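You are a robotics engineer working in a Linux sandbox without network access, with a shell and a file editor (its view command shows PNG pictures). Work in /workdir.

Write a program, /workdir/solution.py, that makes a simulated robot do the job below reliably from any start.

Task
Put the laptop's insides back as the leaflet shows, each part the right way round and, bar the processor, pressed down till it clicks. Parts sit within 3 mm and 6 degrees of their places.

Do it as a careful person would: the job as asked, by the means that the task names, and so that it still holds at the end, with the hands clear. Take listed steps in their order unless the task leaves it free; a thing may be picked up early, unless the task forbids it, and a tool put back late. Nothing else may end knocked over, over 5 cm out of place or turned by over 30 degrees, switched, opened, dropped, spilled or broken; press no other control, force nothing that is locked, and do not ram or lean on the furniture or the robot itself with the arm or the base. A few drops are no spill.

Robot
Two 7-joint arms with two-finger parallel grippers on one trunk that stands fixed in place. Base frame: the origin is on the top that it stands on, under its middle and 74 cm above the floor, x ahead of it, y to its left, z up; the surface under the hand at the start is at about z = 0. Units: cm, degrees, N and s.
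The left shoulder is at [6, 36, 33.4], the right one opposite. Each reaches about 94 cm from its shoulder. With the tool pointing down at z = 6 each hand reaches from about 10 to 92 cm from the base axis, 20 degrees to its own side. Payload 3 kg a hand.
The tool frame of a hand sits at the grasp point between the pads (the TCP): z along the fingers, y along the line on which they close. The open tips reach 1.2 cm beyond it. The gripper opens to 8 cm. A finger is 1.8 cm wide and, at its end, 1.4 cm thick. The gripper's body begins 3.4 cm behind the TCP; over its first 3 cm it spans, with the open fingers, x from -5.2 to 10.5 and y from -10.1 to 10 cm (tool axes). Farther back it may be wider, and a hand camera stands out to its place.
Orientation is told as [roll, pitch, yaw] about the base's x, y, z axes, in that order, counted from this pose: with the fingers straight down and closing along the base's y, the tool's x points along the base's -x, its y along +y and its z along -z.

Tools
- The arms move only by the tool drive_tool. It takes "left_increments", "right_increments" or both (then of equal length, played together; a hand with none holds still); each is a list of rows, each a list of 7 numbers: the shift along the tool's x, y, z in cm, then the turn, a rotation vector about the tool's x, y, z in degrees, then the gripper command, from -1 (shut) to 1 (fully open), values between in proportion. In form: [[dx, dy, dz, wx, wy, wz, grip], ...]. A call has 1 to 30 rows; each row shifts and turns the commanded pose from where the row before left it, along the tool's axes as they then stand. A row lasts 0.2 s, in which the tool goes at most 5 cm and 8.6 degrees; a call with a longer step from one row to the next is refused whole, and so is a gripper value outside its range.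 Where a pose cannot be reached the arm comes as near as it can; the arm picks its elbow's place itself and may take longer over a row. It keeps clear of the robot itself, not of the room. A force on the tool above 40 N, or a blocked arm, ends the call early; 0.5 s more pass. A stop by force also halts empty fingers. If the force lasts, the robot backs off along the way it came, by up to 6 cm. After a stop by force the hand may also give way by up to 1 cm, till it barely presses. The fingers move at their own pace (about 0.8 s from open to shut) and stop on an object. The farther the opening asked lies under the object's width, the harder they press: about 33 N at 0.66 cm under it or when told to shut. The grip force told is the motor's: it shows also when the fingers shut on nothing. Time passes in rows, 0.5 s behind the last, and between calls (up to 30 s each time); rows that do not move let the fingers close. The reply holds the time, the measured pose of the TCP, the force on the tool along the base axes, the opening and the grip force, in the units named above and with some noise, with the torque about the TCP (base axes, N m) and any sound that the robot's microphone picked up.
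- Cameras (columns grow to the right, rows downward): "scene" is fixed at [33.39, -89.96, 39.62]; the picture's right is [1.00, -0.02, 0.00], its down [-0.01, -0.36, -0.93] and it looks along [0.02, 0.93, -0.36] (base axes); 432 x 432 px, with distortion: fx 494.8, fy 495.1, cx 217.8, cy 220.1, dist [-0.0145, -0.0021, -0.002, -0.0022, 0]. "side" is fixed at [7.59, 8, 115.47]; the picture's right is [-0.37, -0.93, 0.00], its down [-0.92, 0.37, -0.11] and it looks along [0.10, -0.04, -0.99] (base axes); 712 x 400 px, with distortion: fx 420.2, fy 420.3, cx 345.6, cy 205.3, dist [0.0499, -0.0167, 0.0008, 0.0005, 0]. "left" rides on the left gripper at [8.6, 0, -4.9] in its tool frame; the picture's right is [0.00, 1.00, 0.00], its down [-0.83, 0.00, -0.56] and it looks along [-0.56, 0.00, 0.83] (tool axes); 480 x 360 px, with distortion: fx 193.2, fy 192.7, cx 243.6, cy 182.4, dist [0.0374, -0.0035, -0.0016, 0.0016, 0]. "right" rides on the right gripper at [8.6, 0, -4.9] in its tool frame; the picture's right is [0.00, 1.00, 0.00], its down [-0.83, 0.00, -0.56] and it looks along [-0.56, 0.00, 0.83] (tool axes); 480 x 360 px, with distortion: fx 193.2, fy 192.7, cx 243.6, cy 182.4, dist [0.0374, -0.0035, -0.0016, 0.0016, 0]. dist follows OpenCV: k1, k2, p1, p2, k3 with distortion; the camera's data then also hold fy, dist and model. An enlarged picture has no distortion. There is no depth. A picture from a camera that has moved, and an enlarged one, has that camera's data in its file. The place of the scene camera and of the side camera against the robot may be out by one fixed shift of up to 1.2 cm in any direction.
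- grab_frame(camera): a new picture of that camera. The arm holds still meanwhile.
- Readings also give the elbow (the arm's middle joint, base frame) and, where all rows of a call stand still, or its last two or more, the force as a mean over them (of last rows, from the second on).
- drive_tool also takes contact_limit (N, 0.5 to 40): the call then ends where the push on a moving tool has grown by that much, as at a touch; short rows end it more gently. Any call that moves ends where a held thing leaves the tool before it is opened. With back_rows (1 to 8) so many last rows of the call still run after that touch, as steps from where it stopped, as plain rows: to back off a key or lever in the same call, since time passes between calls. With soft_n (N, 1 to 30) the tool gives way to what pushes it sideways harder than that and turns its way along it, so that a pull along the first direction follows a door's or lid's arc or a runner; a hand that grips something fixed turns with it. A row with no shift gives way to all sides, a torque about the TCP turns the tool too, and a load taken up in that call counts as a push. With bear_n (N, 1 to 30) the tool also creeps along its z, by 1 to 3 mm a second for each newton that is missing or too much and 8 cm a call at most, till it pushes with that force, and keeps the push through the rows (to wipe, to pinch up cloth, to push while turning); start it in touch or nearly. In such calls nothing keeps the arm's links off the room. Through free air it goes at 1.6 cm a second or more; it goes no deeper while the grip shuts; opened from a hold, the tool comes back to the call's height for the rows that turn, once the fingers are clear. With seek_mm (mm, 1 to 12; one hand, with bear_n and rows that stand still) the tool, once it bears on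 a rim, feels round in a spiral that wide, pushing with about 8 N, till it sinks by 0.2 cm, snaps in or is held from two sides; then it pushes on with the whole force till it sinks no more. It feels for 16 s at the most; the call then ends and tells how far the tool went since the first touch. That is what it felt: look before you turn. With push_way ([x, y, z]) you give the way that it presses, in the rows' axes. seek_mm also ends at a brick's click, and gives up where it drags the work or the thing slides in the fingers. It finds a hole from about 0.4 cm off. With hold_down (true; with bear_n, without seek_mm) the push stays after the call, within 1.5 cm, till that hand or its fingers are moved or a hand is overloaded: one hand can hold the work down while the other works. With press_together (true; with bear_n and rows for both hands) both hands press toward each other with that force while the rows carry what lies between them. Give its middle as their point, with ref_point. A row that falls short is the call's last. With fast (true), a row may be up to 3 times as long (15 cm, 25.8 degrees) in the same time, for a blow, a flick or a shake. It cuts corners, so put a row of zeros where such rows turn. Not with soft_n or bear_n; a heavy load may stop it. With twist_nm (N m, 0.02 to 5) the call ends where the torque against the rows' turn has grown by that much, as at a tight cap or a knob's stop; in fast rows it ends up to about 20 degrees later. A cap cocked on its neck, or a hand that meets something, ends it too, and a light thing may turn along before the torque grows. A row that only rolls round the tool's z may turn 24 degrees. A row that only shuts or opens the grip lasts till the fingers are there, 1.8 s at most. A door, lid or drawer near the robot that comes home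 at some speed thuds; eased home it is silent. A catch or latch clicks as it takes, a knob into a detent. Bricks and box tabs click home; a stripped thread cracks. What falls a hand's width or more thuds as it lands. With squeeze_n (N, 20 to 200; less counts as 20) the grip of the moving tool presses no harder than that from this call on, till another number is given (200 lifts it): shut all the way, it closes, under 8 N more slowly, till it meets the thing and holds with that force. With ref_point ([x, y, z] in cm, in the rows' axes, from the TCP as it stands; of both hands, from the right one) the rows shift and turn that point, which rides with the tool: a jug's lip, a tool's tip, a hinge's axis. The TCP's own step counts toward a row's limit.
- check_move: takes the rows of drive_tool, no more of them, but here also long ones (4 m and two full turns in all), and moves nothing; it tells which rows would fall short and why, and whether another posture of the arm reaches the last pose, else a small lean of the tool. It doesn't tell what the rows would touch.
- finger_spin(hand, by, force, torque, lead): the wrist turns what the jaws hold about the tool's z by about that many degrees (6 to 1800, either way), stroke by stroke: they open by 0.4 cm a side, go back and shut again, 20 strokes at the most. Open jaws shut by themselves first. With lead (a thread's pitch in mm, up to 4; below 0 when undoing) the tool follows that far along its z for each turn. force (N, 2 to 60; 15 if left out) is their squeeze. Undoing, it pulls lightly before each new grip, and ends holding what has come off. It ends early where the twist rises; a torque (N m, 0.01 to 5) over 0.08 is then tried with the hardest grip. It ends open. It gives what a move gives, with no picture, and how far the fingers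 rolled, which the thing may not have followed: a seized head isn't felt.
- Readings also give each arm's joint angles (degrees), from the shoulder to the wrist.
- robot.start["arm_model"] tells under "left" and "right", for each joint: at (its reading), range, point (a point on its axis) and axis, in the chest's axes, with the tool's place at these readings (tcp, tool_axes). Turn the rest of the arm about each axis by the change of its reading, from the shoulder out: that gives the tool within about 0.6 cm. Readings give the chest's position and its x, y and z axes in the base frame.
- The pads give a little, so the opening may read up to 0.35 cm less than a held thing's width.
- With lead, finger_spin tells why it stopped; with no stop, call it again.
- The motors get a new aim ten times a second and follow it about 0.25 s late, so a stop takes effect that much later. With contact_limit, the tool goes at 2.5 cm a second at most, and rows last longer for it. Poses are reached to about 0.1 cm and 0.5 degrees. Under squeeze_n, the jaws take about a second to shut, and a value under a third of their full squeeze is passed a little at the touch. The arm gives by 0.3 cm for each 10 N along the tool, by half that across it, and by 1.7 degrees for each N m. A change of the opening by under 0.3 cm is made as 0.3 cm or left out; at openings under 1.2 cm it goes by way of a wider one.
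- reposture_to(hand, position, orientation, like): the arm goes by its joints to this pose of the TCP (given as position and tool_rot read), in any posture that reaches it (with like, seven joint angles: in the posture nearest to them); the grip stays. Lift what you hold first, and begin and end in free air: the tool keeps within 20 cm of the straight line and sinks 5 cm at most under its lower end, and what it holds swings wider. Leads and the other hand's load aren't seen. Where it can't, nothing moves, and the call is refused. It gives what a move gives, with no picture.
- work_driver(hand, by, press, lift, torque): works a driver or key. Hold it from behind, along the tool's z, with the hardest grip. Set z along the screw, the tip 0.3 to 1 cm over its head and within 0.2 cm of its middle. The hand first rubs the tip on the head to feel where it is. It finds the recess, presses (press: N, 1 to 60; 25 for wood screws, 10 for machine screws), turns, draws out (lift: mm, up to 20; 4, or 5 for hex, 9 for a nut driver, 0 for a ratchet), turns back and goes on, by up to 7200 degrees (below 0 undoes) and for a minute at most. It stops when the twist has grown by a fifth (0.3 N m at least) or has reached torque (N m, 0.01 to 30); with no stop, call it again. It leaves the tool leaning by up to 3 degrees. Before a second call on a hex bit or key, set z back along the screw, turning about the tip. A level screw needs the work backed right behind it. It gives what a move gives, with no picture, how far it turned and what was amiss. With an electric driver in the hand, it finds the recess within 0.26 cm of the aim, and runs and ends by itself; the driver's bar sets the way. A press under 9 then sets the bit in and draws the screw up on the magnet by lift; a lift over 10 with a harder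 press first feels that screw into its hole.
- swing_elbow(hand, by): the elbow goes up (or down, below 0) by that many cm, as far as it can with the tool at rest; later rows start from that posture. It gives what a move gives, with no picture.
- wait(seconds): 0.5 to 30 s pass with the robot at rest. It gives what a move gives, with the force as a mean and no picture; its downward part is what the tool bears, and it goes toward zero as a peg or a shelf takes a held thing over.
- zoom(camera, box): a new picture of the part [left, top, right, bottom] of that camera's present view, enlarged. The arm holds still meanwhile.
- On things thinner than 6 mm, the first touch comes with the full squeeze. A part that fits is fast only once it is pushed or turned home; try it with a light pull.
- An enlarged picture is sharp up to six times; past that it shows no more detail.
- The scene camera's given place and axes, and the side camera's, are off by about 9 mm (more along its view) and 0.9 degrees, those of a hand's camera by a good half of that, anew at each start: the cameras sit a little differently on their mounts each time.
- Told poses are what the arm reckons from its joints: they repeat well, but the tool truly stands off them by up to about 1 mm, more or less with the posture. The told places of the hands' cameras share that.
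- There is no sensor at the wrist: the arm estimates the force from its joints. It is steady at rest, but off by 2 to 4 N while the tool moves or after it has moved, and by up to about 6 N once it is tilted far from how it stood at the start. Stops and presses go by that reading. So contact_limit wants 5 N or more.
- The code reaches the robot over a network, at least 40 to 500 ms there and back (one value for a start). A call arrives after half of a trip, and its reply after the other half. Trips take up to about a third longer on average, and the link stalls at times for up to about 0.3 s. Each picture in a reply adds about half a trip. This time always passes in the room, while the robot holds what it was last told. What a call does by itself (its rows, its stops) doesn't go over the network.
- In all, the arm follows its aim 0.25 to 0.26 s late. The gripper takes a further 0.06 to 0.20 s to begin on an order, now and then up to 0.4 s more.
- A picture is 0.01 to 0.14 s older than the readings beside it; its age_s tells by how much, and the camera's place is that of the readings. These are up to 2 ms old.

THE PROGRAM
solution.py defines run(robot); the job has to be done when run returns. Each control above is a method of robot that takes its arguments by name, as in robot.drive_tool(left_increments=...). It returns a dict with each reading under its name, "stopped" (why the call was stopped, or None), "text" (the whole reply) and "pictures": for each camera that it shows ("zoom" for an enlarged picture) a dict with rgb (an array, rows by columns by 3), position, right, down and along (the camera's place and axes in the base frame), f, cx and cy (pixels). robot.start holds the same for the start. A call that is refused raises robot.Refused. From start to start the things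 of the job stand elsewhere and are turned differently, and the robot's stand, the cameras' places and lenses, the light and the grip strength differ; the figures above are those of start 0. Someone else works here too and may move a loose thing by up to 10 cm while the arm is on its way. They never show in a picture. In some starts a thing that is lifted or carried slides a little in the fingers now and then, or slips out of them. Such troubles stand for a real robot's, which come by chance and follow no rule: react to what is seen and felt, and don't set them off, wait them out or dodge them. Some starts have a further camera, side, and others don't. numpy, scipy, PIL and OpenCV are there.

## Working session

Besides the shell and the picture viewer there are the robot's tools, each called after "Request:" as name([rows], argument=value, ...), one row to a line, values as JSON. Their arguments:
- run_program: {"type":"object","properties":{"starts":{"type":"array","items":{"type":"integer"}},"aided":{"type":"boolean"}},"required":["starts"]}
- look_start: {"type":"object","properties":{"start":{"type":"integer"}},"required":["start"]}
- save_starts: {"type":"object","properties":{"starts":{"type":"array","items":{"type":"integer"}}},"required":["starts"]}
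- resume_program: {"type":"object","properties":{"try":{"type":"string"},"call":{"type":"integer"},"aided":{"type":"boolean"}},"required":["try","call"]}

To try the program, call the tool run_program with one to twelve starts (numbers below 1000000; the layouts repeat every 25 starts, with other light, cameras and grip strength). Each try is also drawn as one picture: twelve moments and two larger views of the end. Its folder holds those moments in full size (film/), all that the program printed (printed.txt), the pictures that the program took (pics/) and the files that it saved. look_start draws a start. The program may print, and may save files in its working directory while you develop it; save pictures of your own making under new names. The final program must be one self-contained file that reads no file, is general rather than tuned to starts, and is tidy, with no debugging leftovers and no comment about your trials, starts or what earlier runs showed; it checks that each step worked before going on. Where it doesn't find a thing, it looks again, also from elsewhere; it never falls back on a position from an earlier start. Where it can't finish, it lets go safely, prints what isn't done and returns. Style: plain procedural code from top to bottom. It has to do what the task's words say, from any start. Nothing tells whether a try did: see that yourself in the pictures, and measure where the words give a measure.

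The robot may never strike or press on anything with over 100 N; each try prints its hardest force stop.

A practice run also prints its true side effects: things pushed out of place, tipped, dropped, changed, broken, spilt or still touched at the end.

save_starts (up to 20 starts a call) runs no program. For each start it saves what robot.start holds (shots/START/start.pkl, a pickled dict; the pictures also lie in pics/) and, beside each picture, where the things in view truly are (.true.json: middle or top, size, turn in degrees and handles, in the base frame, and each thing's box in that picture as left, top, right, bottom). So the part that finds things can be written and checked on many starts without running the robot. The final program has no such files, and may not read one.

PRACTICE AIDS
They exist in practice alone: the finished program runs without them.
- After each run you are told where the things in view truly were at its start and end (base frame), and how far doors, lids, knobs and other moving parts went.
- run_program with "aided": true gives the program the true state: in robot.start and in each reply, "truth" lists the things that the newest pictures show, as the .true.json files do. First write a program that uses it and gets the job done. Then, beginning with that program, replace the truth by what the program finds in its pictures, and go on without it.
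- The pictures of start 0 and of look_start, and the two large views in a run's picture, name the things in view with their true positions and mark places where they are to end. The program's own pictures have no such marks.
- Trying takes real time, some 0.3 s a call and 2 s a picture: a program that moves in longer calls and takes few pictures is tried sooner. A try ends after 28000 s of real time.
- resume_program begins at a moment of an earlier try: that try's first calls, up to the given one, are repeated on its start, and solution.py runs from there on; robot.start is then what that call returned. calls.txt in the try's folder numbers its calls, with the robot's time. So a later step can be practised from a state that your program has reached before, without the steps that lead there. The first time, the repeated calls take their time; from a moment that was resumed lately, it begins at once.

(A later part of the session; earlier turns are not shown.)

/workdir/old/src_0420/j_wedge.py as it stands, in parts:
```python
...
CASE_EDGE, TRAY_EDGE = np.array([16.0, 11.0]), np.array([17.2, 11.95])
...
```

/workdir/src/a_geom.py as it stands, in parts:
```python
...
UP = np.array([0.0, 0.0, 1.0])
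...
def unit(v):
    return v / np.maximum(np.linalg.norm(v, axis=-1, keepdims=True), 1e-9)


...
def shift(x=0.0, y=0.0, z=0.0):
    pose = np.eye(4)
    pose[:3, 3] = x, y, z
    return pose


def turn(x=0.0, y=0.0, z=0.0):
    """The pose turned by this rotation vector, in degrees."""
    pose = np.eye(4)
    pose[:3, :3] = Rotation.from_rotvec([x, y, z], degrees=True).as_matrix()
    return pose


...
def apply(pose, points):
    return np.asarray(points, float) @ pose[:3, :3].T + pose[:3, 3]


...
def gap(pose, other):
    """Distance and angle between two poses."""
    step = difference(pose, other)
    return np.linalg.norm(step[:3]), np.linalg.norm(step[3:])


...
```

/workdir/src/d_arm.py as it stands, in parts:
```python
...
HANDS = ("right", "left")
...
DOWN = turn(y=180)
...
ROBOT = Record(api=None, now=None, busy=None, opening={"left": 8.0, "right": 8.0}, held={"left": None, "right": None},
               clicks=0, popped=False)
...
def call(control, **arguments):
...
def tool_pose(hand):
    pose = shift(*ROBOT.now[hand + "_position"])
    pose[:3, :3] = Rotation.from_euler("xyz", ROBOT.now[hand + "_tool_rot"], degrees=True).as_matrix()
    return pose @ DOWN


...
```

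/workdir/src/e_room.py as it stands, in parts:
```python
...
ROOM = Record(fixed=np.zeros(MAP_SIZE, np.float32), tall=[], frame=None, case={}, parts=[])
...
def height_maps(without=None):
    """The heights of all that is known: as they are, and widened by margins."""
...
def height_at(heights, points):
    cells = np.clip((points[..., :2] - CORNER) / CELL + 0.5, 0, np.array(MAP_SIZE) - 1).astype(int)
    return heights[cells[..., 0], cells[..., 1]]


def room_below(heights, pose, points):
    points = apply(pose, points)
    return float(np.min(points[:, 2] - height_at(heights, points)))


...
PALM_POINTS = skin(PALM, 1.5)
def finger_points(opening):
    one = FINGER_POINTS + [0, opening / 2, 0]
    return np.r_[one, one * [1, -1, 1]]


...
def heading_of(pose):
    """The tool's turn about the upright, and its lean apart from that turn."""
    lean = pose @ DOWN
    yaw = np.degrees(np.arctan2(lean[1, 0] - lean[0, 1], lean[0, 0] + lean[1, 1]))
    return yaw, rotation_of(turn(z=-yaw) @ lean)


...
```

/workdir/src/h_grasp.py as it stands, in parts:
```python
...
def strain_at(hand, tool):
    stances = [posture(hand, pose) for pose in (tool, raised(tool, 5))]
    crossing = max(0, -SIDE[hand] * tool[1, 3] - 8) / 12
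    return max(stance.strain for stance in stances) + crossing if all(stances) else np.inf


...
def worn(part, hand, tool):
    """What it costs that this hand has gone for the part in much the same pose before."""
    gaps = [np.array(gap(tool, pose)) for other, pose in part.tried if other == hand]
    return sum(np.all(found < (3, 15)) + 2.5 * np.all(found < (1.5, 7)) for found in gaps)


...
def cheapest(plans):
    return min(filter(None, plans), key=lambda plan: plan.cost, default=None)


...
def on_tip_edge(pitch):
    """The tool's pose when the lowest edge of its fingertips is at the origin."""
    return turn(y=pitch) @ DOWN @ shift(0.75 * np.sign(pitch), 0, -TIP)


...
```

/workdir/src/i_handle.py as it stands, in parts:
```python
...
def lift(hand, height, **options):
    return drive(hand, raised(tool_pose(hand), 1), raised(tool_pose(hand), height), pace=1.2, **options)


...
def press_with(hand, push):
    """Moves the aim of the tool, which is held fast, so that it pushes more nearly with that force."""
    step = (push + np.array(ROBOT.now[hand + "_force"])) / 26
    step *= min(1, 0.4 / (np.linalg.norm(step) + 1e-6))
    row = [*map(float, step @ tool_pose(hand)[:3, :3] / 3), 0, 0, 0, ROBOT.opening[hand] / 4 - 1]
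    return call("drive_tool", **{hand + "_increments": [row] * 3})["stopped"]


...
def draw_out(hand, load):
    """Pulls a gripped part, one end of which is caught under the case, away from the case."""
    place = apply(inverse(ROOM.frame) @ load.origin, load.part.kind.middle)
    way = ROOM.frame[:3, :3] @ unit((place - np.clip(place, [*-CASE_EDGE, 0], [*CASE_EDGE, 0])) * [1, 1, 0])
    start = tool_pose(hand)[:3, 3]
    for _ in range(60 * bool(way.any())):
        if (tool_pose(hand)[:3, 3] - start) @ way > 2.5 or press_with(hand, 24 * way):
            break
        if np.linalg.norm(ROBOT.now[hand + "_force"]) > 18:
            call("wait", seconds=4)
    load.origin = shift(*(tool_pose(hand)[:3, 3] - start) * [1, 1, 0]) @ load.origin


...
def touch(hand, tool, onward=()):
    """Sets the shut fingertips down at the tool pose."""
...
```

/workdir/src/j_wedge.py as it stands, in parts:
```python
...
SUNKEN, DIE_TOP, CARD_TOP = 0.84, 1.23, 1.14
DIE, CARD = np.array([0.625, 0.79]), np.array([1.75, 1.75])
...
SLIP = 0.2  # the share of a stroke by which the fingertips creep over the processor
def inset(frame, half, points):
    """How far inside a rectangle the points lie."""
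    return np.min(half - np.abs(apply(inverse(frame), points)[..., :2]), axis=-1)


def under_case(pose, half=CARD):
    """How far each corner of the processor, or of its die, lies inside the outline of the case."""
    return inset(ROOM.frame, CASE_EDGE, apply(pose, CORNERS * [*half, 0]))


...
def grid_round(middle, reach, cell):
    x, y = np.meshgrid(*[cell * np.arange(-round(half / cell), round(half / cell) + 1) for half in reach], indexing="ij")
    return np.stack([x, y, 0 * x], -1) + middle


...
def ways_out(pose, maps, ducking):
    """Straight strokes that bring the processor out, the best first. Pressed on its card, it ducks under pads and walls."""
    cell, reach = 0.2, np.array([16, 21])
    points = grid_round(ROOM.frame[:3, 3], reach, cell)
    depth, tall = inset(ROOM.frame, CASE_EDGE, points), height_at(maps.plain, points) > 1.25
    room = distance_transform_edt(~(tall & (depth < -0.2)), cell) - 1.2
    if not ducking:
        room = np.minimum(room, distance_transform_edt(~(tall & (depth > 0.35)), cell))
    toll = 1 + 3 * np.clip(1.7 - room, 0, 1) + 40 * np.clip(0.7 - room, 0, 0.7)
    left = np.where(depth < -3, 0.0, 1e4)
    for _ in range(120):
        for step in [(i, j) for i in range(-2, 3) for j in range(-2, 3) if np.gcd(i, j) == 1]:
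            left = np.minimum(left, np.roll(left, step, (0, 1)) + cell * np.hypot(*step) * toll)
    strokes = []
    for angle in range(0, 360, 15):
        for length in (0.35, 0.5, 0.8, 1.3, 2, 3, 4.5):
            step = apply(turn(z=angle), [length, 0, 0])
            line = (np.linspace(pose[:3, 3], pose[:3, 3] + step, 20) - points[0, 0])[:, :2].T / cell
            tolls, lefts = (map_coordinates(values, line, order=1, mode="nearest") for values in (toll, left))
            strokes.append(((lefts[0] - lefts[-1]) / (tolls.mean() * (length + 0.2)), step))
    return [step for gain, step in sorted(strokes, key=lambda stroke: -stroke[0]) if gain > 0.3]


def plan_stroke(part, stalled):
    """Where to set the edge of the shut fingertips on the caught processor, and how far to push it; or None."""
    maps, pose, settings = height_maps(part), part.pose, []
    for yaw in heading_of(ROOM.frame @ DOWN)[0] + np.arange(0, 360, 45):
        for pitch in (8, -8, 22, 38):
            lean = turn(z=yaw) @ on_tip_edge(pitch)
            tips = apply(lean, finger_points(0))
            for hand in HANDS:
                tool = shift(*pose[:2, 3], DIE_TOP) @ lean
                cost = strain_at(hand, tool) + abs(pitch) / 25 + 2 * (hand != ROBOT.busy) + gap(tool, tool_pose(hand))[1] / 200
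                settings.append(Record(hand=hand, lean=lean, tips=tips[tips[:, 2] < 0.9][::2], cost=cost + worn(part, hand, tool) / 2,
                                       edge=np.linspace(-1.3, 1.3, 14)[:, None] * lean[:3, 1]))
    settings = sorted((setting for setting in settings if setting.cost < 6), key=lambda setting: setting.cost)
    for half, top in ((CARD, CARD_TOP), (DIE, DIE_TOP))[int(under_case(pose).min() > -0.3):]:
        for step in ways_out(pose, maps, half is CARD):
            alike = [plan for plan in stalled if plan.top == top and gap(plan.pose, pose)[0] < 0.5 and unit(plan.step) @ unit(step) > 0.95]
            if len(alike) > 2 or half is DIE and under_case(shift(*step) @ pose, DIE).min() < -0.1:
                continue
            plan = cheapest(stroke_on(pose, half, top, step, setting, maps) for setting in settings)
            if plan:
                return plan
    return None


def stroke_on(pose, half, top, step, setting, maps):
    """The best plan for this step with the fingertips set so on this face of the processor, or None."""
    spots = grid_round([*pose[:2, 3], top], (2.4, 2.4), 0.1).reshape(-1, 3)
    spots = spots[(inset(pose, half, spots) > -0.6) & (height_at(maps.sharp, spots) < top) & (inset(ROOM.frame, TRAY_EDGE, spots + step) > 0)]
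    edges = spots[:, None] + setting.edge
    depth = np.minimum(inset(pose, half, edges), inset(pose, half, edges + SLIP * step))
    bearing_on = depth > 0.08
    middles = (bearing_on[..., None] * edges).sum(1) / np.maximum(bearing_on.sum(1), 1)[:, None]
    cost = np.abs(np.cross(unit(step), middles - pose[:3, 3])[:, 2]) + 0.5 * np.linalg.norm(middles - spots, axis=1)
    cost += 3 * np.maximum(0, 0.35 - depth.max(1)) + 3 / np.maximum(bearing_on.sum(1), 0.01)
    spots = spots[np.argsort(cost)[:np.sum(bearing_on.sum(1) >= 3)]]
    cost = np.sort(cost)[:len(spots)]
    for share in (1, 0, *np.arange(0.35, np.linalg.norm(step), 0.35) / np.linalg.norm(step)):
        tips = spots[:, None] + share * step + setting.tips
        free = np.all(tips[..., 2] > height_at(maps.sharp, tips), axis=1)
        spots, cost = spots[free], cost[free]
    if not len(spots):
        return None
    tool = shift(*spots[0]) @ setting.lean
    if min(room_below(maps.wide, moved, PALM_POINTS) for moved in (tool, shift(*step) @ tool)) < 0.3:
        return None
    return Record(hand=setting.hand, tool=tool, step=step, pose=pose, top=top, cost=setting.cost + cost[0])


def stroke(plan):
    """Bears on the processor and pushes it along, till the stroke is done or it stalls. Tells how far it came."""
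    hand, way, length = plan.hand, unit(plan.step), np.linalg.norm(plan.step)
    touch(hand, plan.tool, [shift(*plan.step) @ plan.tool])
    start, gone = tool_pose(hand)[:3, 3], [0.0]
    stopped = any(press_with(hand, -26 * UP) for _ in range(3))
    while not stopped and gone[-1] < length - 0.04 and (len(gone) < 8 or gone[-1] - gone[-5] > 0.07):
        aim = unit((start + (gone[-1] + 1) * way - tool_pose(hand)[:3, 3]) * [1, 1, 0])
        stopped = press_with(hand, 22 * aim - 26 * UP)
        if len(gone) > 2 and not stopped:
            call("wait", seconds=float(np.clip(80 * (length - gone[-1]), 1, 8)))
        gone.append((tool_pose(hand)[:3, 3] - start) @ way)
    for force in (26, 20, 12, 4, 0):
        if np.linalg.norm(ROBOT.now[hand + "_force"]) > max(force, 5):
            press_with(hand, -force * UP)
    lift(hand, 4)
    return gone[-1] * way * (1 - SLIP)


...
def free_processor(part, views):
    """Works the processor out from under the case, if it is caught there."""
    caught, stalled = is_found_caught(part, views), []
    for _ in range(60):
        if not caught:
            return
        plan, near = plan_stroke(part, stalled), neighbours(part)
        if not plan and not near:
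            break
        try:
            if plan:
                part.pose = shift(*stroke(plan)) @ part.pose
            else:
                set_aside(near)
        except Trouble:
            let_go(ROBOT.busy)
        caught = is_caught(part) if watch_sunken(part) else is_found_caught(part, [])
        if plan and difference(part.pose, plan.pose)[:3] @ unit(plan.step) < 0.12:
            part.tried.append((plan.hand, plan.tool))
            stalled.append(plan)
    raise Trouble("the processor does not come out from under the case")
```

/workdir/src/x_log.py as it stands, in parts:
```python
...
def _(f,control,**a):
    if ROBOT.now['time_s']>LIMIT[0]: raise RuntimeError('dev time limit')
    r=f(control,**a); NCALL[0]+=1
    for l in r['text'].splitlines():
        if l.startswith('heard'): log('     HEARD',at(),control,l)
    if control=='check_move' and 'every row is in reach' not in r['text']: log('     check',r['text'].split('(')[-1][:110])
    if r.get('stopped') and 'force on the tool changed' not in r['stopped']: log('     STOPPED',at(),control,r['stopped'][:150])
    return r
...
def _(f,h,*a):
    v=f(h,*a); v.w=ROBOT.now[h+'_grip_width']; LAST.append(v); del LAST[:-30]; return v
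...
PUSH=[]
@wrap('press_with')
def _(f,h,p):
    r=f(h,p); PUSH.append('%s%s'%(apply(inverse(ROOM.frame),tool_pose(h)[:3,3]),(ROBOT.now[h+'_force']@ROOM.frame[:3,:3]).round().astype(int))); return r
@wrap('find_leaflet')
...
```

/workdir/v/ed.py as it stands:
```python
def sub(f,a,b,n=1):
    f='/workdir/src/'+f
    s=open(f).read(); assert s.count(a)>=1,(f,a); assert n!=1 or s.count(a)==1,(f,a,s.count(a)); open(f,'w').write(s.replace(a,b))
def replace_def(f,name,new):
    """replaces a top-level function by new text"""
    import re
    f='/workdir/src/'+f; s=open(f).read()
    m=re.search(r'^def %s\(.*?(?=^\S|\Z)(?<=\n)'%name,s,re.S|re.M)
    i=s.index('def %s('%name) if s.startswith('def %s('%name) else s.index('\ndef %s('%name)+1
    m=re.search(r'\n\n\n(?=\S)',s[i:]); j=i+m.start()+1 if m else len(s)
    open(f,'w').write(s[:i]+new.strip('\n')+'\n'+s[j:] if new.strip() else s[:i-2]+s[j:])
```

```bash
cd /workdir && for s in 201 209 203 215 219 220; do echo == $s; grep "^EXP\|no plan\|Trace" runs/034_start$s/log.txt; done
```

```text
== 201
EXP 21 26 8 edge 15 left t 52 fing 0.98 cpu 0.30 F [ 13.87  -0.06 -25.51] sd [1.2  0.77 1.55] 
EXP 18 30 8 edge 0 left t 55 fing 0.26 cpu 0.19 F [ 16.43   0.19 -30.53] sd [1.51 0.74 0.83] 
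EXP 18 30 0 edge 0 left t 55 fing 0.44 cpu 0.47 F [ 15.07  -0.08 -29.53] sd [0.91 0.54 0.57] 
EXP 15 31 8 edge 0 left t 55 fing 0.16 cpu 0.13 F [ 13.75  -0.01 -31.28] sd [0.39 0.09 0.92] 
EXP 21 27 0 edge 0 left t 55 fing 0.57 cpu 0.47 F [ 16.78   0.17 -27.65] sd [0.37 0.74 0.23] 
EXP 18 30 22 edge 15 left t 55 fing 0.27 cpu 0.26 F [ 15.2    0.17 -30.43] sd [0.59 0.21 1.37] 
EXP 15 20 8 edge 15 left t 59 fing 0.36 cpu 0.31 F [ 11.94  -0.32 -20.65] sd [0.35 0.85 0.26] 
EXP 19 29 3 edge 15 left t 55 fing 0.32 cpu 0.28 F [ 16.6   -0.45 -28.32] sd [1.08 0.6  0.44] 
EXP 20 29 8 edge 30 left t 59 fing 0.44 cpu 0.30 F [ 17.13  -0.08 -29.32] sd [0.62 0.82 0.35] 
EXP 15 20 0 edge 30 left t 55 fing 0.66 cpu 0.40 F [  9.91   0.02 -20.13] sd [0.56 0.21 0.28] 
== 209
EXP 21 26 8 edge 75 right t 57 fing 0.45 cpu 0.31 F [ 17.49   0.4  -25.38] sd [0.5  0.77 0.89] 
EXP 18 30 8 edge 75 right t 56 fing 0.28 cpu 0.27 F [ 15.65   0.23 -30.29] sd [0.86 1.01 0.47] 
EXP 18 30 0 edge 30 right t 57 fing 0.32 cpu 0.36 F [ 15.38   0.8  -29.77] sd [0.63 1.04 1.26] 
EXP 15 31 8 edge 30 right t 56 fing 0.13 cpu 0.11 F [ 13.75   0.48 -31.22] sd [0.79 1.06 0.49] 
EXP 21 27 0 edge 30 right t 56 fing 0.67 cpu 0.52 F [ 15.99   0.93 -27.25] sd [0.84 0.43 0.74] 
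EXP 18 30 22 edge 30 right t 57 fing 0.28 cpu 0.24 F [ 15.37   0.6  -30.52] sd [0.77 1.37 1.48] 
EXP 15 20 8 edge 30 right t 57 fing 0.60 cpu 0.34 F [ 10.56   0.66 -19.39] sd [0.62 0.37 1.11] 
EXP 19 29 3 edge 30 right t 56 fing 0.26 cpu 0.24 F [ 16.6    0.48 -28.54] sd [0.9  1.09 0.52] 
EXP 20 29 8 edge 30 right t 57 fing 0.53 cpu 0.33 F [ 15.96   1.15 -28.34] sd [0.55 0.22 0.69] 
EXP 15 20 0 edge 30 right t 57 fing 0.55 cpu 0.42 F [ 11.33   0.33 -19.85] sd [0.8  1.08 0.49] 
== 203
EXP 21 26 8 edge 30 left t 56 fing 0.36 cpu 0.30 F [ 18.41   0.12 -26.15] sd [0.66 0.19 0.19] 
EXP 18 30 8 edge 30 left t 56 fing 0.18 cpu 0.18 F [ 16.82  -0.7  -29.85] sd [0.76 1.15 0.45] 
EXP 18 30 0 edge 30 left t 56 fing 0.37 cpu 0.34 F [ 15.18  -0.16 -29.98] sd [0.77 1.04 0.84] 
EXP 15 31 8 edge 30 left t 56 fing 0.06 cpu 0.09 F [ 14.    -0.09 -31.29] sd [1.15 1.22 1.01] 
EXP 21 27 0 edge 30 left t 56 fing 0.56 cpu 0.56 F [ 16.9   -0.03 -26.52] sd [0.51 0.71 0.32] 
EXP 18 30 22 edge 30 left t 56 fing 0.21 cpu 0.21 F [ 16.1   -0.59 -29.98] sd [0.76 0.54 1.13] 
EXP 15 20 8 edge 30 left t 56 fing 0.30 cpu 0.25 F [ 12.84  -0.39 -20.19] sd [1.17 0.83 0.83] 
EXP 19 29 3 edge 30 left t 56 fing 0.22 cpu 0.23 F [ 17.25  -0.66 -28.83] sd [0.98 0.19 0.35] 
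EXP 20 29 8 edge 30 left t 56 fing 0.29 cpu 0.24 F [ 17.39  -0.26 -28.91] sd [1.03 0.29 0.85] 
EXP 15 20 0 edge 30 left t 56 fing 0.43 cpu 0.43 F [ 11.96   0.17 -20.42] sd [0.91 0.34 1.08] 
== 215
EXP 21 26 8 edge 30 right t 58 fing 0.44 cpu 0.27 F [ 17.7    0.18 -26.17] sd [0.98 1.1  1.17] 
EXP 18 30 8 edge 30 right t 58 fing 0.10 cpu 0.10 F [ 16.84   0.33 -29.49] sd [0.94 0.28 0.86] 
EXP 18 30 0 edge 30 right t 58 fing 0.37 cpu 0.34 F [ 16.03   0.35 -29.98] sd [1.17 0.44 1.59] 
EXP 15 31 8 edge 15 right t 58 fing 0.09 cpu 0.06 F [ 14.26   0.05 -31.38] sd [1.51 0.24 1.14] 
EXP 21 27 0 edge 15 right t 58 fing 0.53 cpu 0.52 F [ 17.63  -0.15 -27.49] sd [1.19 0.75 0.88] 
EXP 18 30 22 edge 15 right t 58 fing 0.21 cpu 0.21 F [ 16.17   0.3  -30.26] sd [0.9  0.29 1.27] 
EXP 15 20 8 edge 30 right t 58 fing 0.39 cpu 0.33 F [ 12.46  -0.01 -20.12] sd [0.89 1.07 0.39] 
EXP 19 29 3 edge 30 right t 58 fing 0.19 cpu 0.15 F [ 17.43  -0.19 -29.59] sd [0.48 1.38 1.07] 
EXP 20 29 8 edge 30 right t 55 fing 0.31 cpu 0.28 F [ 18.21   0.1  -29.83] sd [1.01 1.3  0.31] 
EXP 15 20 0 edge 30 right t 55 fing 0.42 cpu 0.39 F [ 12.23   0.47 -20.41] sd [0.86 1.22 1.25] 
== 219
EXP 21 26 8 edge 45 right t 58 fing 0.45 cpu 0.33 F [ 17.67  -0.34 -25.94] sd [0.75 1.29 1.08] 
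EXP 18 30 8 edge 45 right t 55 fing 0.12 cpu 0.09 F [ 16.65   0.15 -30.04] sd [0.52 1.52 1.75] 
EXP 18 30 0 edge 45 right t 58 fing 0.34 cpu 0.30 F [ 15.34  -0.34 -30.45] sd [0.77 1.16 0.31] 
EXP 15 31 8 edge 45 right t 58 fing 0.11 cpu 0.12 F [ 13.81   0.02 -30.49] sd [0.86 0.85 0.35] 
EXP 21 27 0 edge 45 right t 58 fing 0.65 cpu 0.60 F [ 17.51  -0.05 -26.79] sd [0.56 1.14 1.15] 
EXP 18 30 22 edge 45 right t 58 fing 0.21 cpu 0.18 F [ 16.85   0.82 -29.79] sd [1.07 0.56 0.96] 
EXP 15 20 8 edge 45 right t 58 fing 0.30 cpu 0.27 F [ 12.34  -0.01 -20.39] sd [0.87 0.21 0.74] 
EXP 19 29 3 edge 45 right t 58 fing 0.23 cpu 0.24 F [ 16.95   0.2  -28.81] sd [0.91 0.62 0.33] 
EXP 20 29 8 edge 45 right t 58 fing 0.28 cpu 0.21 F [ 18.18   0.58 -29.23] sd [0.89 0.68 0.37] 
EXP 15 20 0 edge 45 right t 58 fing 0.41 cpu 0.39 F [ 12.69   0.64 -20.11] sd [0.94 0.23 0.79] 
== 220
EXP 21 26 8 edge 90 left t 58 fing 0.22 cpu 0.11 F [ 18.61  -0.24 -25.95] sd [1.21 1.38 1.21] 
EXP 18 30 8 edge 90 left t 55 fing 0.08 cpu 0.05 F [ 16.43  -0.99 -29.58] sd [1.25 1.49 1.36] 
EXP 18 30 0 edge 90 left t 58 fing 0.11 cpu 0.09 F [ 16.2   -0.54 -29.09] sd [1.11 1.57 1.11] 
EXP 15 31 8 edge 90 left t 58 fing 0.04 cpu 0.02 F [ 13.75  -0.56 -30.22] sd [0.74 0.64 1.25] 
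EXP 21 27 0 edge 90 left t 58 fing 0.28 cpu 0.26 F [ 18.17  -0.24 -26.63] sd [1.02 0.7  1.08] 
EXP 18 30 22 edge 75 left t 58 fing 0.10 cpu 0.08 F [ 16.43  -0.32 -29.81] sd [1.26 1.16 0.92] 
EXP 15 20 8 edge 75 left t 58 fing 0.30 cpu 0.21 F [ 12.24  -0.46 -19.27] sd [0.4  0.66 0.88] 
EXP 19 29 3 edge 75 left t 58 fing 0.11 cpu 0.06 F [ 17.1   -0.37 -28.55] sd [1.08 1.74 1.18] 
EXP 20 29 8 edge 75 left t 58 fing 0.15 cpu 0.16 F [ 17.42  -0.09 -27.86] sd [0.95 1.34 0.71] 
EXP 15 20 0 edge 75 left t 58 fing 0.29 cpu 0.26 F [ 12.02  -0.4  -19.31] sd [0.62 1.03 0.38] 
```

```bash
cd /workdir && export OMP_NUM_THREADS=1 OPENBLAS_NUM_THREADS=1
python3 - <<'E'
import sys; sys.path.insert(0,'v')
from ed import *
replace_def('i_handle.py','press_with','''def press_with(hand, push, stiffness=35, pause=0):
    """Moves the aim of the tool, which is held fast, so that it pushes more nearly with that force. Then rests for some rows."""
    step = (push + np.array(ROBOT.now[hand + "_force"])) / stiffness
    step *= min(1, 0.4 / (np.linalg.norm(step) + 1e-6))
    rows = [[*map(float, share * step @ tool_pose(hand)[:3, :3]), 0, 0, 0, ROBOT.opening[hand] / 4 - 1] for share in [0.5] * 2 + [0] * pause]
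    return call("drive_tool", **{hand + "_increments": rows})["stopped"]
''')
sub('i_handle.py','''    for _ in range(60 * bool(way.any())):
        if (tool_pose(hand)[:3, 3] - start) @ way > 2.5 or press_with(hand, 24 * way):
            break
        if np.linalg.norm(ROBOT.now[hand + "_force"]) > 18:
            call("wait", seconds=4)
''','''    for _ in range(100 * bool(way.any())):
        if (tool_pose(hand)[:3, 3] - start) @ way > 2.5 or press_with(hand, 26 * way, 70, 8):
            break
''')
replace_def('j_wedge.py','stroke','''def stroke(plan):
    """Bears on the processor and pushes it along, till the stroke is done or it stalls. Tells how far it came."""
    hand, way, length = plan.hand, unit(plan.step), np.linalg.norm(plan.step)
    push, load = (22, 27) if plan.top == CARD_TOP else (22, 25.5) if plan.flat else (19, 22)
    touch(hand, plan.tool, [shift(*plan.step) @ plan.tool])
    start, gone = tool_pose(hand)[:3, 3], [0.0]
    stopped = any(press_with(hand, -load * UP) for _ in range(3))
    while not stopped and gone[-1] < length - 0.04 and (len(gone) < 18 or gone[-1] - gone[-13] > 0.05):
        aim = unit((start + (gone[-1] + 1) * way - tool_pose(hand)[:3, 3]) * [1, 1, 0])
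        stopped = press_with(hand, push * aim - load * UP, *((60, 0) if len(gone) < 4 else (110, 8)))
        gone.append((tool_pose(hand)[:3, 3] - start) @ way)
    for force in (load, load, 15, 5, 0):
        if np.linalg.norm(ROBOT.now[hand + "_force"]) > max(force, 5):
            press_with(hand, -force * UP)
    lift(hand, 4)
    return gone[-1] * way * (1 - SLIP)
''')
sub('j_wedge.py','''    return [step for gain, step in sorted(strokes, key=lambda stroke: -stroke[0]) if gain > 0.3]''','''    return [(gain, step) for gain, step in sorted(strokes, key=lambda stroke: -stroke[0]) if gain > 0.3]''')
replace_def('j_wedge.py','plan_stroke','''def fingertip_settings(part):
    """Ways to set the shut fingertips on the processor, flat or on their edge, the handiest first."""
    settings = []
    for yaw in heading_of(ROOM.frame @ DOWN)[0] + np.arange(0, 360, 45):
        for pitch in (0, 8, -8, 22, 38):
            lean = turn(z=yaw) @ on_tip_edge(pitch)
            tips = apply(lean, finger_points(0))
            sole = apply(turn(z=yaw), grid_round(0, (0 if pitch else 0.6, 1.2), 0.2).reshape(-1, 3))
            for hand in HANDS:
                tool = shift(*part.pose[:2, 3], DIE_TOP) @ lean
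                cost = strain_at(hand, tool) + abs(pitch) / 25 + 2 * (hand != ROBOT.busy) + gap(tool, tool_pose(hand))[1] / 200
                settings.append(Record(hand=hand, lean=lean, tips=tips[tips[:, 2] < 0.9][::2], sole=sole, flat=pitch == 0,
                                       cost=cost + worn(part, hand, tool) / 2))
    return sorted((setting for setting in settings if setting.cost < 6), key=lambda setting: setting.cost)


def plan_stroke(part, stalled):
    """Where to set the shut fingertips on the caught processor, and how far to push it; or None."""
    maps, pose, settings = height_maps(part), part.pose, fingertip_settings(part)
    for half, top in ((CARD, CARD_TOP), (DIE, DIE_TOP))[int(under_case(pose).min() > -0.3):]:
        ways = ways_out(pose, maps, half is CARD)
        for flat in (False,) if half is CARD else (True, False):
            for gain, step in ways:
                alike = [plan for plan in stalled if plan.top == top and gap(plan.pose, pose)[0] < 0.5 and unit(plan.step) @ unit(step) > 0.95]
                if len(alike) > 2 or flat and gain < 0.65 * ways[0][0] or half is DIE and under_case(shift(*step) @ pose, DIE).min() < -0.1:
                    continue
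                plan = cheapest(stroke_on(pose, half, top, step, setting, maps) for setting in settings if setting.flat == flat)
                if plan:
                    return plan
    return None
''')
replace_def('j_wedge.py','stroke_on','''def stroke_on(pose, half, top, step, setting, maps):
    """The best plan for this step with the fingertips set so on this face of the processor, or None."""
    spots = grid_round([*pose[:2, 3], top], (2.4, 2.4), 0.1).reshape(-1, 3)
    spots = spots[(inset(pose, half, spots) > -0.6) & (height_at(maps.sharp, spots) < top) & (inset(ROOM.frame, TRAY_EDGE, spots + step) > 0)]
    soles = spots[:, None] + setting.sole
    depth = np.minimum(inset(pose, half, soles), inset(pose, half, soles + SLIP * step))
    bearing_on = depth > 0.08
    count = bearing_on.sum(1) / (4 if setting.flat else 1)
    middles = (bearing_on[..., None] * soles).sum(1) / np.maximum(bearing_on.sum(1), 1)[:, None]
    cost = np.abs(np.cross(unit(step), middles - pose[:3, 3])[:, 2]) + 0.5 * np.linalg.norm(middles - spots, axis=1)
    cost += 3 * np.maximum(0, 0.35 - depth.max(1)) + 3 / np.maximum(count, 0.01)
    order = np.argsort(cost)
    spots, cost = spots[order[count[order] >= 3]], cost[order[count[order] >= 3]]
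    for share in (1, 0, *np.arange(0.35, np.linalg.norm(step), 0.35) / np.linalg.norm(step)):
        tips = spots[:, None] + share * step + setting.tips
        free = np.all(tips[..., 2] > height_at(maps.sharp, tips), axis=1)
        spots, cost = spots[free], cost[free]
    if not len(spots):
        return None
    tool = shift(*spots[0]) @ setting.lean
    if min(room_below(maps.wide, moved, PALM_POINTS) for moved in (tool, shift(*step) @ tool)) < 0.3:
        return None
    return Record(hand=setting.hand, tool=tool, step=step, pose=pose, top=top, flat=setting.flat, cost=setting.cost + cost[0])
''')
sub('j_wedge.py','for _ in range(60):','for _ in range(90):')
sub('x_log.py','''def _(f,h,p):
    r=f(h,p); PUSH''','''def _(f,h,p,*a):
    r=f(h,p,*a); PUSH''')
E
(python3 v/wedge0.py 1 3 5 8 > /tmp/w1.txt &  python3 v/wedge0.py 9 15 19 20 > /tmp/w2.txt; wait); cat /tmp/w1.txt /tmp/w2.txt | grep -v "1.24\] "
```

```text
L 1 [36.4 -1. ] [1.5  1.5  0.84] []
    [1.5 1.5] step [-1.41  1.41] tip [1.5  1.7  1.23] right yaw 0 pitch -0 cost 0.7  0.4s
    [0.37 2.63] step [-1.5  2.6] tip [0.57 2.23 1.23] right yaw -45 pitch -0 cost 0.9  0.7s
    [-0.83  4.71] step [0. 3.] tip [-0.83  4.31  1.23] right yaw -45 pitch -0 cost 0.8  0.8s
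    [-0.83  7.11] step [0. 3.] tip [-0.93  6.61  1.23] right yaw 0 pitch -0 cost 0.9  0.4s
    [-0.83  9.51] step [0.  0.8] tip [-0.93  8.81  1.23] right yaw 0 pitch -0 cost 0.8  0.4s
   FREE total 15.3
L 3 [ 36.4 -16. ] [-5.5   5.1   0.84] []
    [-5.5  5.1] step [0.78 2.9 ] tip [-5.6   4.8   1.23] right yaw 0 pitch -0 cost 0.8  0.6s
    [-4.88  7.42] step [1.5 2.6] tip [-5.08  7.12  1.23] right yaw 0 pitch -0 cost 0.8  0.4s
    [-3.68  9.5 ] step [0.  0.8] tip [-3.68  8.9   1.23] right yaw 0 pitch -0 cost 0.8  4.4s
   FREE total 10.3
L 5 [36.4 -6. ] [13.4  -2.    0.84] []
    [13.4 -2. ] step [-0.25 -0.43] tip [14.1  -2.5   1.23] right yaw 0 pitch -0 cost 2.1  1.3s
    [13.2  -2.35] step [-0.5  0. ] tip [14.   -2.55  1.23] right yaw 0 pitch -0 cost 1.9  2.1s
    [12.8  -2.35] step [-0.5  0. ] tip [14.   -2.55  1.23] right yaw 0 pitch -0 cost 2.1  1.8s
    [12.4  -2.35] step [-0.48  0.13] tip [11.   -2.35  1.23] right yaw 0 pitch -0 cost 2.5  1.7s
    [12.01 -2.24] step [-1.26  0.34] tip [11.01 -2.34  1.23] right yaw 0 pitch -0 cost 2.0  0.4s
    [11.01 -1.97] step [-0.4   0.69] tip [10.81 -2.27  1.23] right yaw 0 pitch -0 cost 1.3  0.4s
    [10.69 -1.42] step [0. 3.] tip [10.69 -1.72  1.23] right yaw 90 pitch -0 cost 1.9  0.5s
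    [10.69  0.98] step [-0.21  0.77] tip [10.69  0.88  1.23] right yaw 90 pitch -0 cost 0.8  0.5s
    [10.52  1.6 ] step [-2.6  1.5] tip [10.92  1.4   1.23] right yaw 135 pitch -0 cost 1.2  0.5s
    [8.44 2.8 ] step [-1.41  1.41] tip [8.64 2.7  1.23] right yaw 135 pitch -0 cost 0.7  0.5s
    [7.31 3.93] step [-0.78  2.9 ] tip [7.51 3.63 1.23] right yaw 135 pitch -0 cost 0.8  0.7s
    [6.69 6.25] step [0. 3.] tip [6.69 5.95 1.23] right yaw 135 pitch -0 cost 0.8  0.5s
    [6.69 8.65] step [0.  1.3] tip [6.69 8.45 1.23] right yaw 180 pitch -0 cost 0.7  0.5s
   FREE total 24.7
L 8 [36.4 -1. ] [10.6  -1.9   0.84] []
    [10.6 -1.9] step [0.  0.8] tip [10.6  -2.    1.23] right yaw 0 pitch -0 cost 0.6  0.5s
    [10.6  -1.26] step [0.34 1.26] tip [10.4  -1.46  1.23] right yaw 45 pitch -0 cost 1.0  0.5s
    [10.87 -0.26] step [0.  1.3] tip [10.87 -0.36  1.23] right yaw 90 pitch -0 cost 0.8  0.5s
    [10.87  0.78] step [-0.21  0.77] tip [10.87  0.68  1.23] right yaw 90 pitch -0 cost 0.5  0.5s
    [10.7  1.4] step [-0.92  0.92] tip [10.9   1.5   1.23] right yaw 90 pitch -0 cost 0.6  0.5s
    [9.97 2.14] step [-1.13  0.65] tip [10.37  2.04  1.23] right yaw 90 pitch -0 cost 0.6  0.5s
    [9.07 2.66] step [-1.73  1.  ] tip [9.07 2.36 1.23] right yaw 90 pitch -0 cost 0.6  0.5s
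    [7.68 3.46] step [-1.    1.73] tip [7.78 3.26 1.23] right yaw 90 pitch -0 cost 0.6  0.8s
    [6.88 4.84] step [0. 3.] tip [6.88 4.54 1.23] right yaw 90 pitch -0 cost 0.7  0.6s
    [6.88 7.24] step [-0.78  2.9 ] tip [7.08 6.34 1.23] right yaw 90 pitch -0 cost 1.0  0.5s
   FREE total 21.8
L 9 [36.4  4. ] [-7.4   5.4   0.84] []
    [-7.4  5.4] step [-0.52  1.93] tip [-7.3   5.2   1.23] right yaw 0 pitch -0 cost 0.9  0.5s
    [-7.81  6.95] step [-1.    1.73] tip [-7.71  6.75  1.23] right yaw 0 pitch -0 cost 0.9  0.5s
    [-8.61  8.33] step [0.  1.3] tip [-8.61  8.23  1.23] right yaw 0 pitch -0 cost 0.9  0.4s
   FREE total 10.8
L 15 [36.4  4. ] [ 8.7  -1.9   0.84] []
    [ 8.7 -1.9] step [-0.77  0.21] tip [ 8.8  -1.9   1.23] right yaw 0 pitch -0 cost 0.4  0.5s
    [ 8.08 -1.73] step [-1.41  1.41] tip [ 7.98 -1.93  1.23] right yaw 0 pitch -0 cost 0.6  0.5s
    [ 6.95 -0.6 ] step [-0.78  2.9 ] tip [ 6.95 -0.9   1.23] right yaw 0 pitch -0 cost 0.8  0.7s
    [6.33 1.72] step [0.  4.5] tip [6.53 1.22 1.23] right yaw -45 pitch -0 cost 1.5  0.4s
    [6.33 5.32] step [0.  4.5] tip [6.53 4.52 1.23] right yaw -45 pitch -0 cost 1.3  0.4s
    [6.33 8.92] step [0.  0.8] tip [6.33 8.82 1.23] right yaw 0 pitch -0 cost 0.6  3.2s
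   FREE total 20.6
L 19 [36.4  4. ] [4.9  3.9  0.84] []
    [4.9 3.9] step [0.  4.5] tip [4.5  3.5  1.23] right yaw 45 pitch -0 cost 1.5  0.4s
    [4.9 7.5] step [0. 2.] tip [4.8  7.   1.23] right yaw 45 pitch -0 cost 0.7  0.5s
    [4.9 9.1] step [0.  0.8] tip [4.9  8.9  1.23] right yaw 0 pitch -0 cost 0.7  3.7s
   FREE total 12.3
L 20 [ 36.4 -16. ] [ 1.   -2.3   0.84] []
    [ 1.  -2.3] step [-0.4   0.69] tip [ 1.   -2.4   1.23] right yaw 0 pitch -0 cost 1.2  0.5s
    [ 0.68 -1.75] step [-1.41  1.41] tip [ 0.78 -2.05  1.23] right yaw 0 pitch -0 cost 1.3  0.5s
    [-0.45 -0.61] step [0.  4.5] tip [-0.45 -1.11  1.23] right yaw 0 pitch -0 cost 1.5  0.5s
    [-0.45  2.99] step [-1.16  4.35] tip [-0.35  2.49  1.23] right yaw 0 pitch -0 cost 1.1  0.6s
    [-1.38  6.46] step [0. 3.] tip [-1.38  6.16  1.23] right yaw 0 pitch -0 cost 0.6  0.6s
    [-1.38  8.86] step [0.  1.3] tip [-1.38  8.36  1.23] right yaw 0 pitch -0 cost 0.6  0.4s
   FREE total 20.1
```

```bash
cd /workdir && sed -n '/^MAIN BOARD/,$p' runs/033_start219/log.txt | cut -c1-220 | head -70
```

```text
MAIN BOARD [860 2085s]
  examine [868 2099s] main board left True [21.94 22.68  1.92] yaw -107 tilt 2 ev 0.55 
  plan [868 2099s] main board right SEAT w 2.97 [-0.44  1.23  1.31] pitch 0 depth 1.01 drop 0.00 spread 0.9 cost 1.8
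   draw_out [997 2480s] [-0.57  0.39  0.04 -0.4  -0.61  0.4 ] [17.1, -9.0, -3.4]
   TROUBLE [998 2482s] the main board did not come up
   release [999 2483s] [-19.89  20.62  -0.33  -0.11   1.5  -16.9 ] [0.9, -0.8, 0.2]
  examine [1009 2500s] main board left True [21.31 22.91  1.85] yaw -106 tilt 1 ev 0.54 
  plan [1009 2500s] main board right SEAT w 2.97 [-0.44  1.23  1.31] pitch 12 depth 1.01 drop 0.00 spread 0.9 cost 2.6
Traceback (most recent call last):
  File "solution.py", line 2143, in _
    try: f(robot)
         ~^^^^^^^
  File "solution.py", line 2055, in run
    install(part)
    ~~~~~~~^^^^^^
  File "solution.py", line 2083, in <lambda>
    globals()[name]=lambda *a,**k: g(f,*a,**k)
                                   ~^^^^^^^^^^
  File "solution.py", line 2117, in _
    def _(f,p): log(p.name.upper(),at()); LIMIT[0]=min(3700,ROBOT.now['time_s']+600); f(p)
                                                                                      ~^^^
  File "solution.py", line 2019, in install
    if work_on(part):
       ~~~~~~~^^^^^^
  File "solution.py", line 1999, in work_on
    if not (set_aside(in_the_way(part)) or move(part, True) or set_aside(neighbours(part)) or slide(part)):
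                                           ~~~~^^^^^^^^^^^^
  File "solution.py", line 1960, in move
    pick_up(part, plan)
    ~~~~~~~^^^^^^^^^^^^
  File "solution.py", line 1431, in pick_up
    draw_out(hand, ROBOT.held[hand])
    ~~~~~~~~^^^^^^^^^^^^^^^^^^^^^^^^
  File "solution.py", line 2083, in <lambda>
    globals()[name]=lambda *a,**k: g(f,*a,**k)
                                   ~^^^^^^^^^^
  File "solution.py", line 2168, in _
    def _(f,h,l): a=tool_pose(h); f(h,l); log('   draw_out',at(),difference(tool_pose(h),a),ROBOT.now[h+'_force'])
                                  ~^^^^^
  File "solution.py", line 1395, in draw_out
    if (tool_pose(hand)[:3, 3] - start) @ way > 2.5 or press_with(hand, 24 * way):
                                                       ~~~~~~~~~~^^^^^^^^^^^^^^^^
  File "solution.py", line 2083, in <lambda>
    globals()[name]=lambda *a,**k: g(f,*a,**k)
                                   ~^^^^^^^^^^
  File "solution.py", line 2163, in _
    r=f(h,p); PUSH.append('%s%s'%(apply(inverse(ROOM.frame),tool_pose(h)[:3,3]),(ROBOT.now[h+'_force']@ROOM.frame[:3,:3]).round().astype(int))); return r
  File "solution.py", line 1364, in press_with
    return call("drive_tool", **{hand + "_increments": [row] * 3})["stopped"]
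           ~~~~^^^^^^^^^^^^^^^^^^^^^^^^^^^^^^^^^^^^^^^^^^^^^^^^^^^
  File "solution.py", line 2083, in <lambda>
    globals()[name]=lambda *a,**k: g(f,*a,**k)
                                   ~^^^^^^^^^^
  File "solution.py", line 2087, in _
    if ROBOT.now['time_s']>LIMIT[0]: raise RuntimeError('dev time limit')
                                     ^^^^^^^^^^^^^^^^^^^^^^^^^^^^^^^^^^^^
RuntimeError: dev time limit

end [1075 2687s] cpu 83
```

```bash
cd /workdir && ls && wc -l src/*.py && ls runs | tail -30
```

```text
ex1.py
kin.py
lib0.py
log.txt
old
pics
runs
shots
solution.py
src
start0
v
   147 src/a_geom.py
    82 src/b_models.py
   258 src/c_fit.py
   149 src/d_arm.py
   248 src/e_room.py
   142 src/f_find.py
    72 src/g_parts.py
   221 src/h_grasp.py
   206 src/i_handle.py
   173 src/j_survey.py
   220 src/j_wedge.py
   134 src/k_job.py
    59 src/x_aided.py
    11 src/x_base.py
    28 src/x_body.py
    25 src/x_close.py
    62 src/x_collect.py
   108 src/x_log.py
    21 src/x_test.py
    53 src/x_wedge.py
  2419 total
031_start23
031_start24
031_start4
031_start6
032_start102
032_start104
032_start110
032_start112
032_start116
032_start117
032_start118
032_start122
032_start123
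032_start124
033_start201
033_start203
033_start205
033_start208
033_start209
033_start212
033_start215
033_start216
033_start219
033_start220
034_start201
034_start203
034_start209
034_start215
034_start219
034_start220
```

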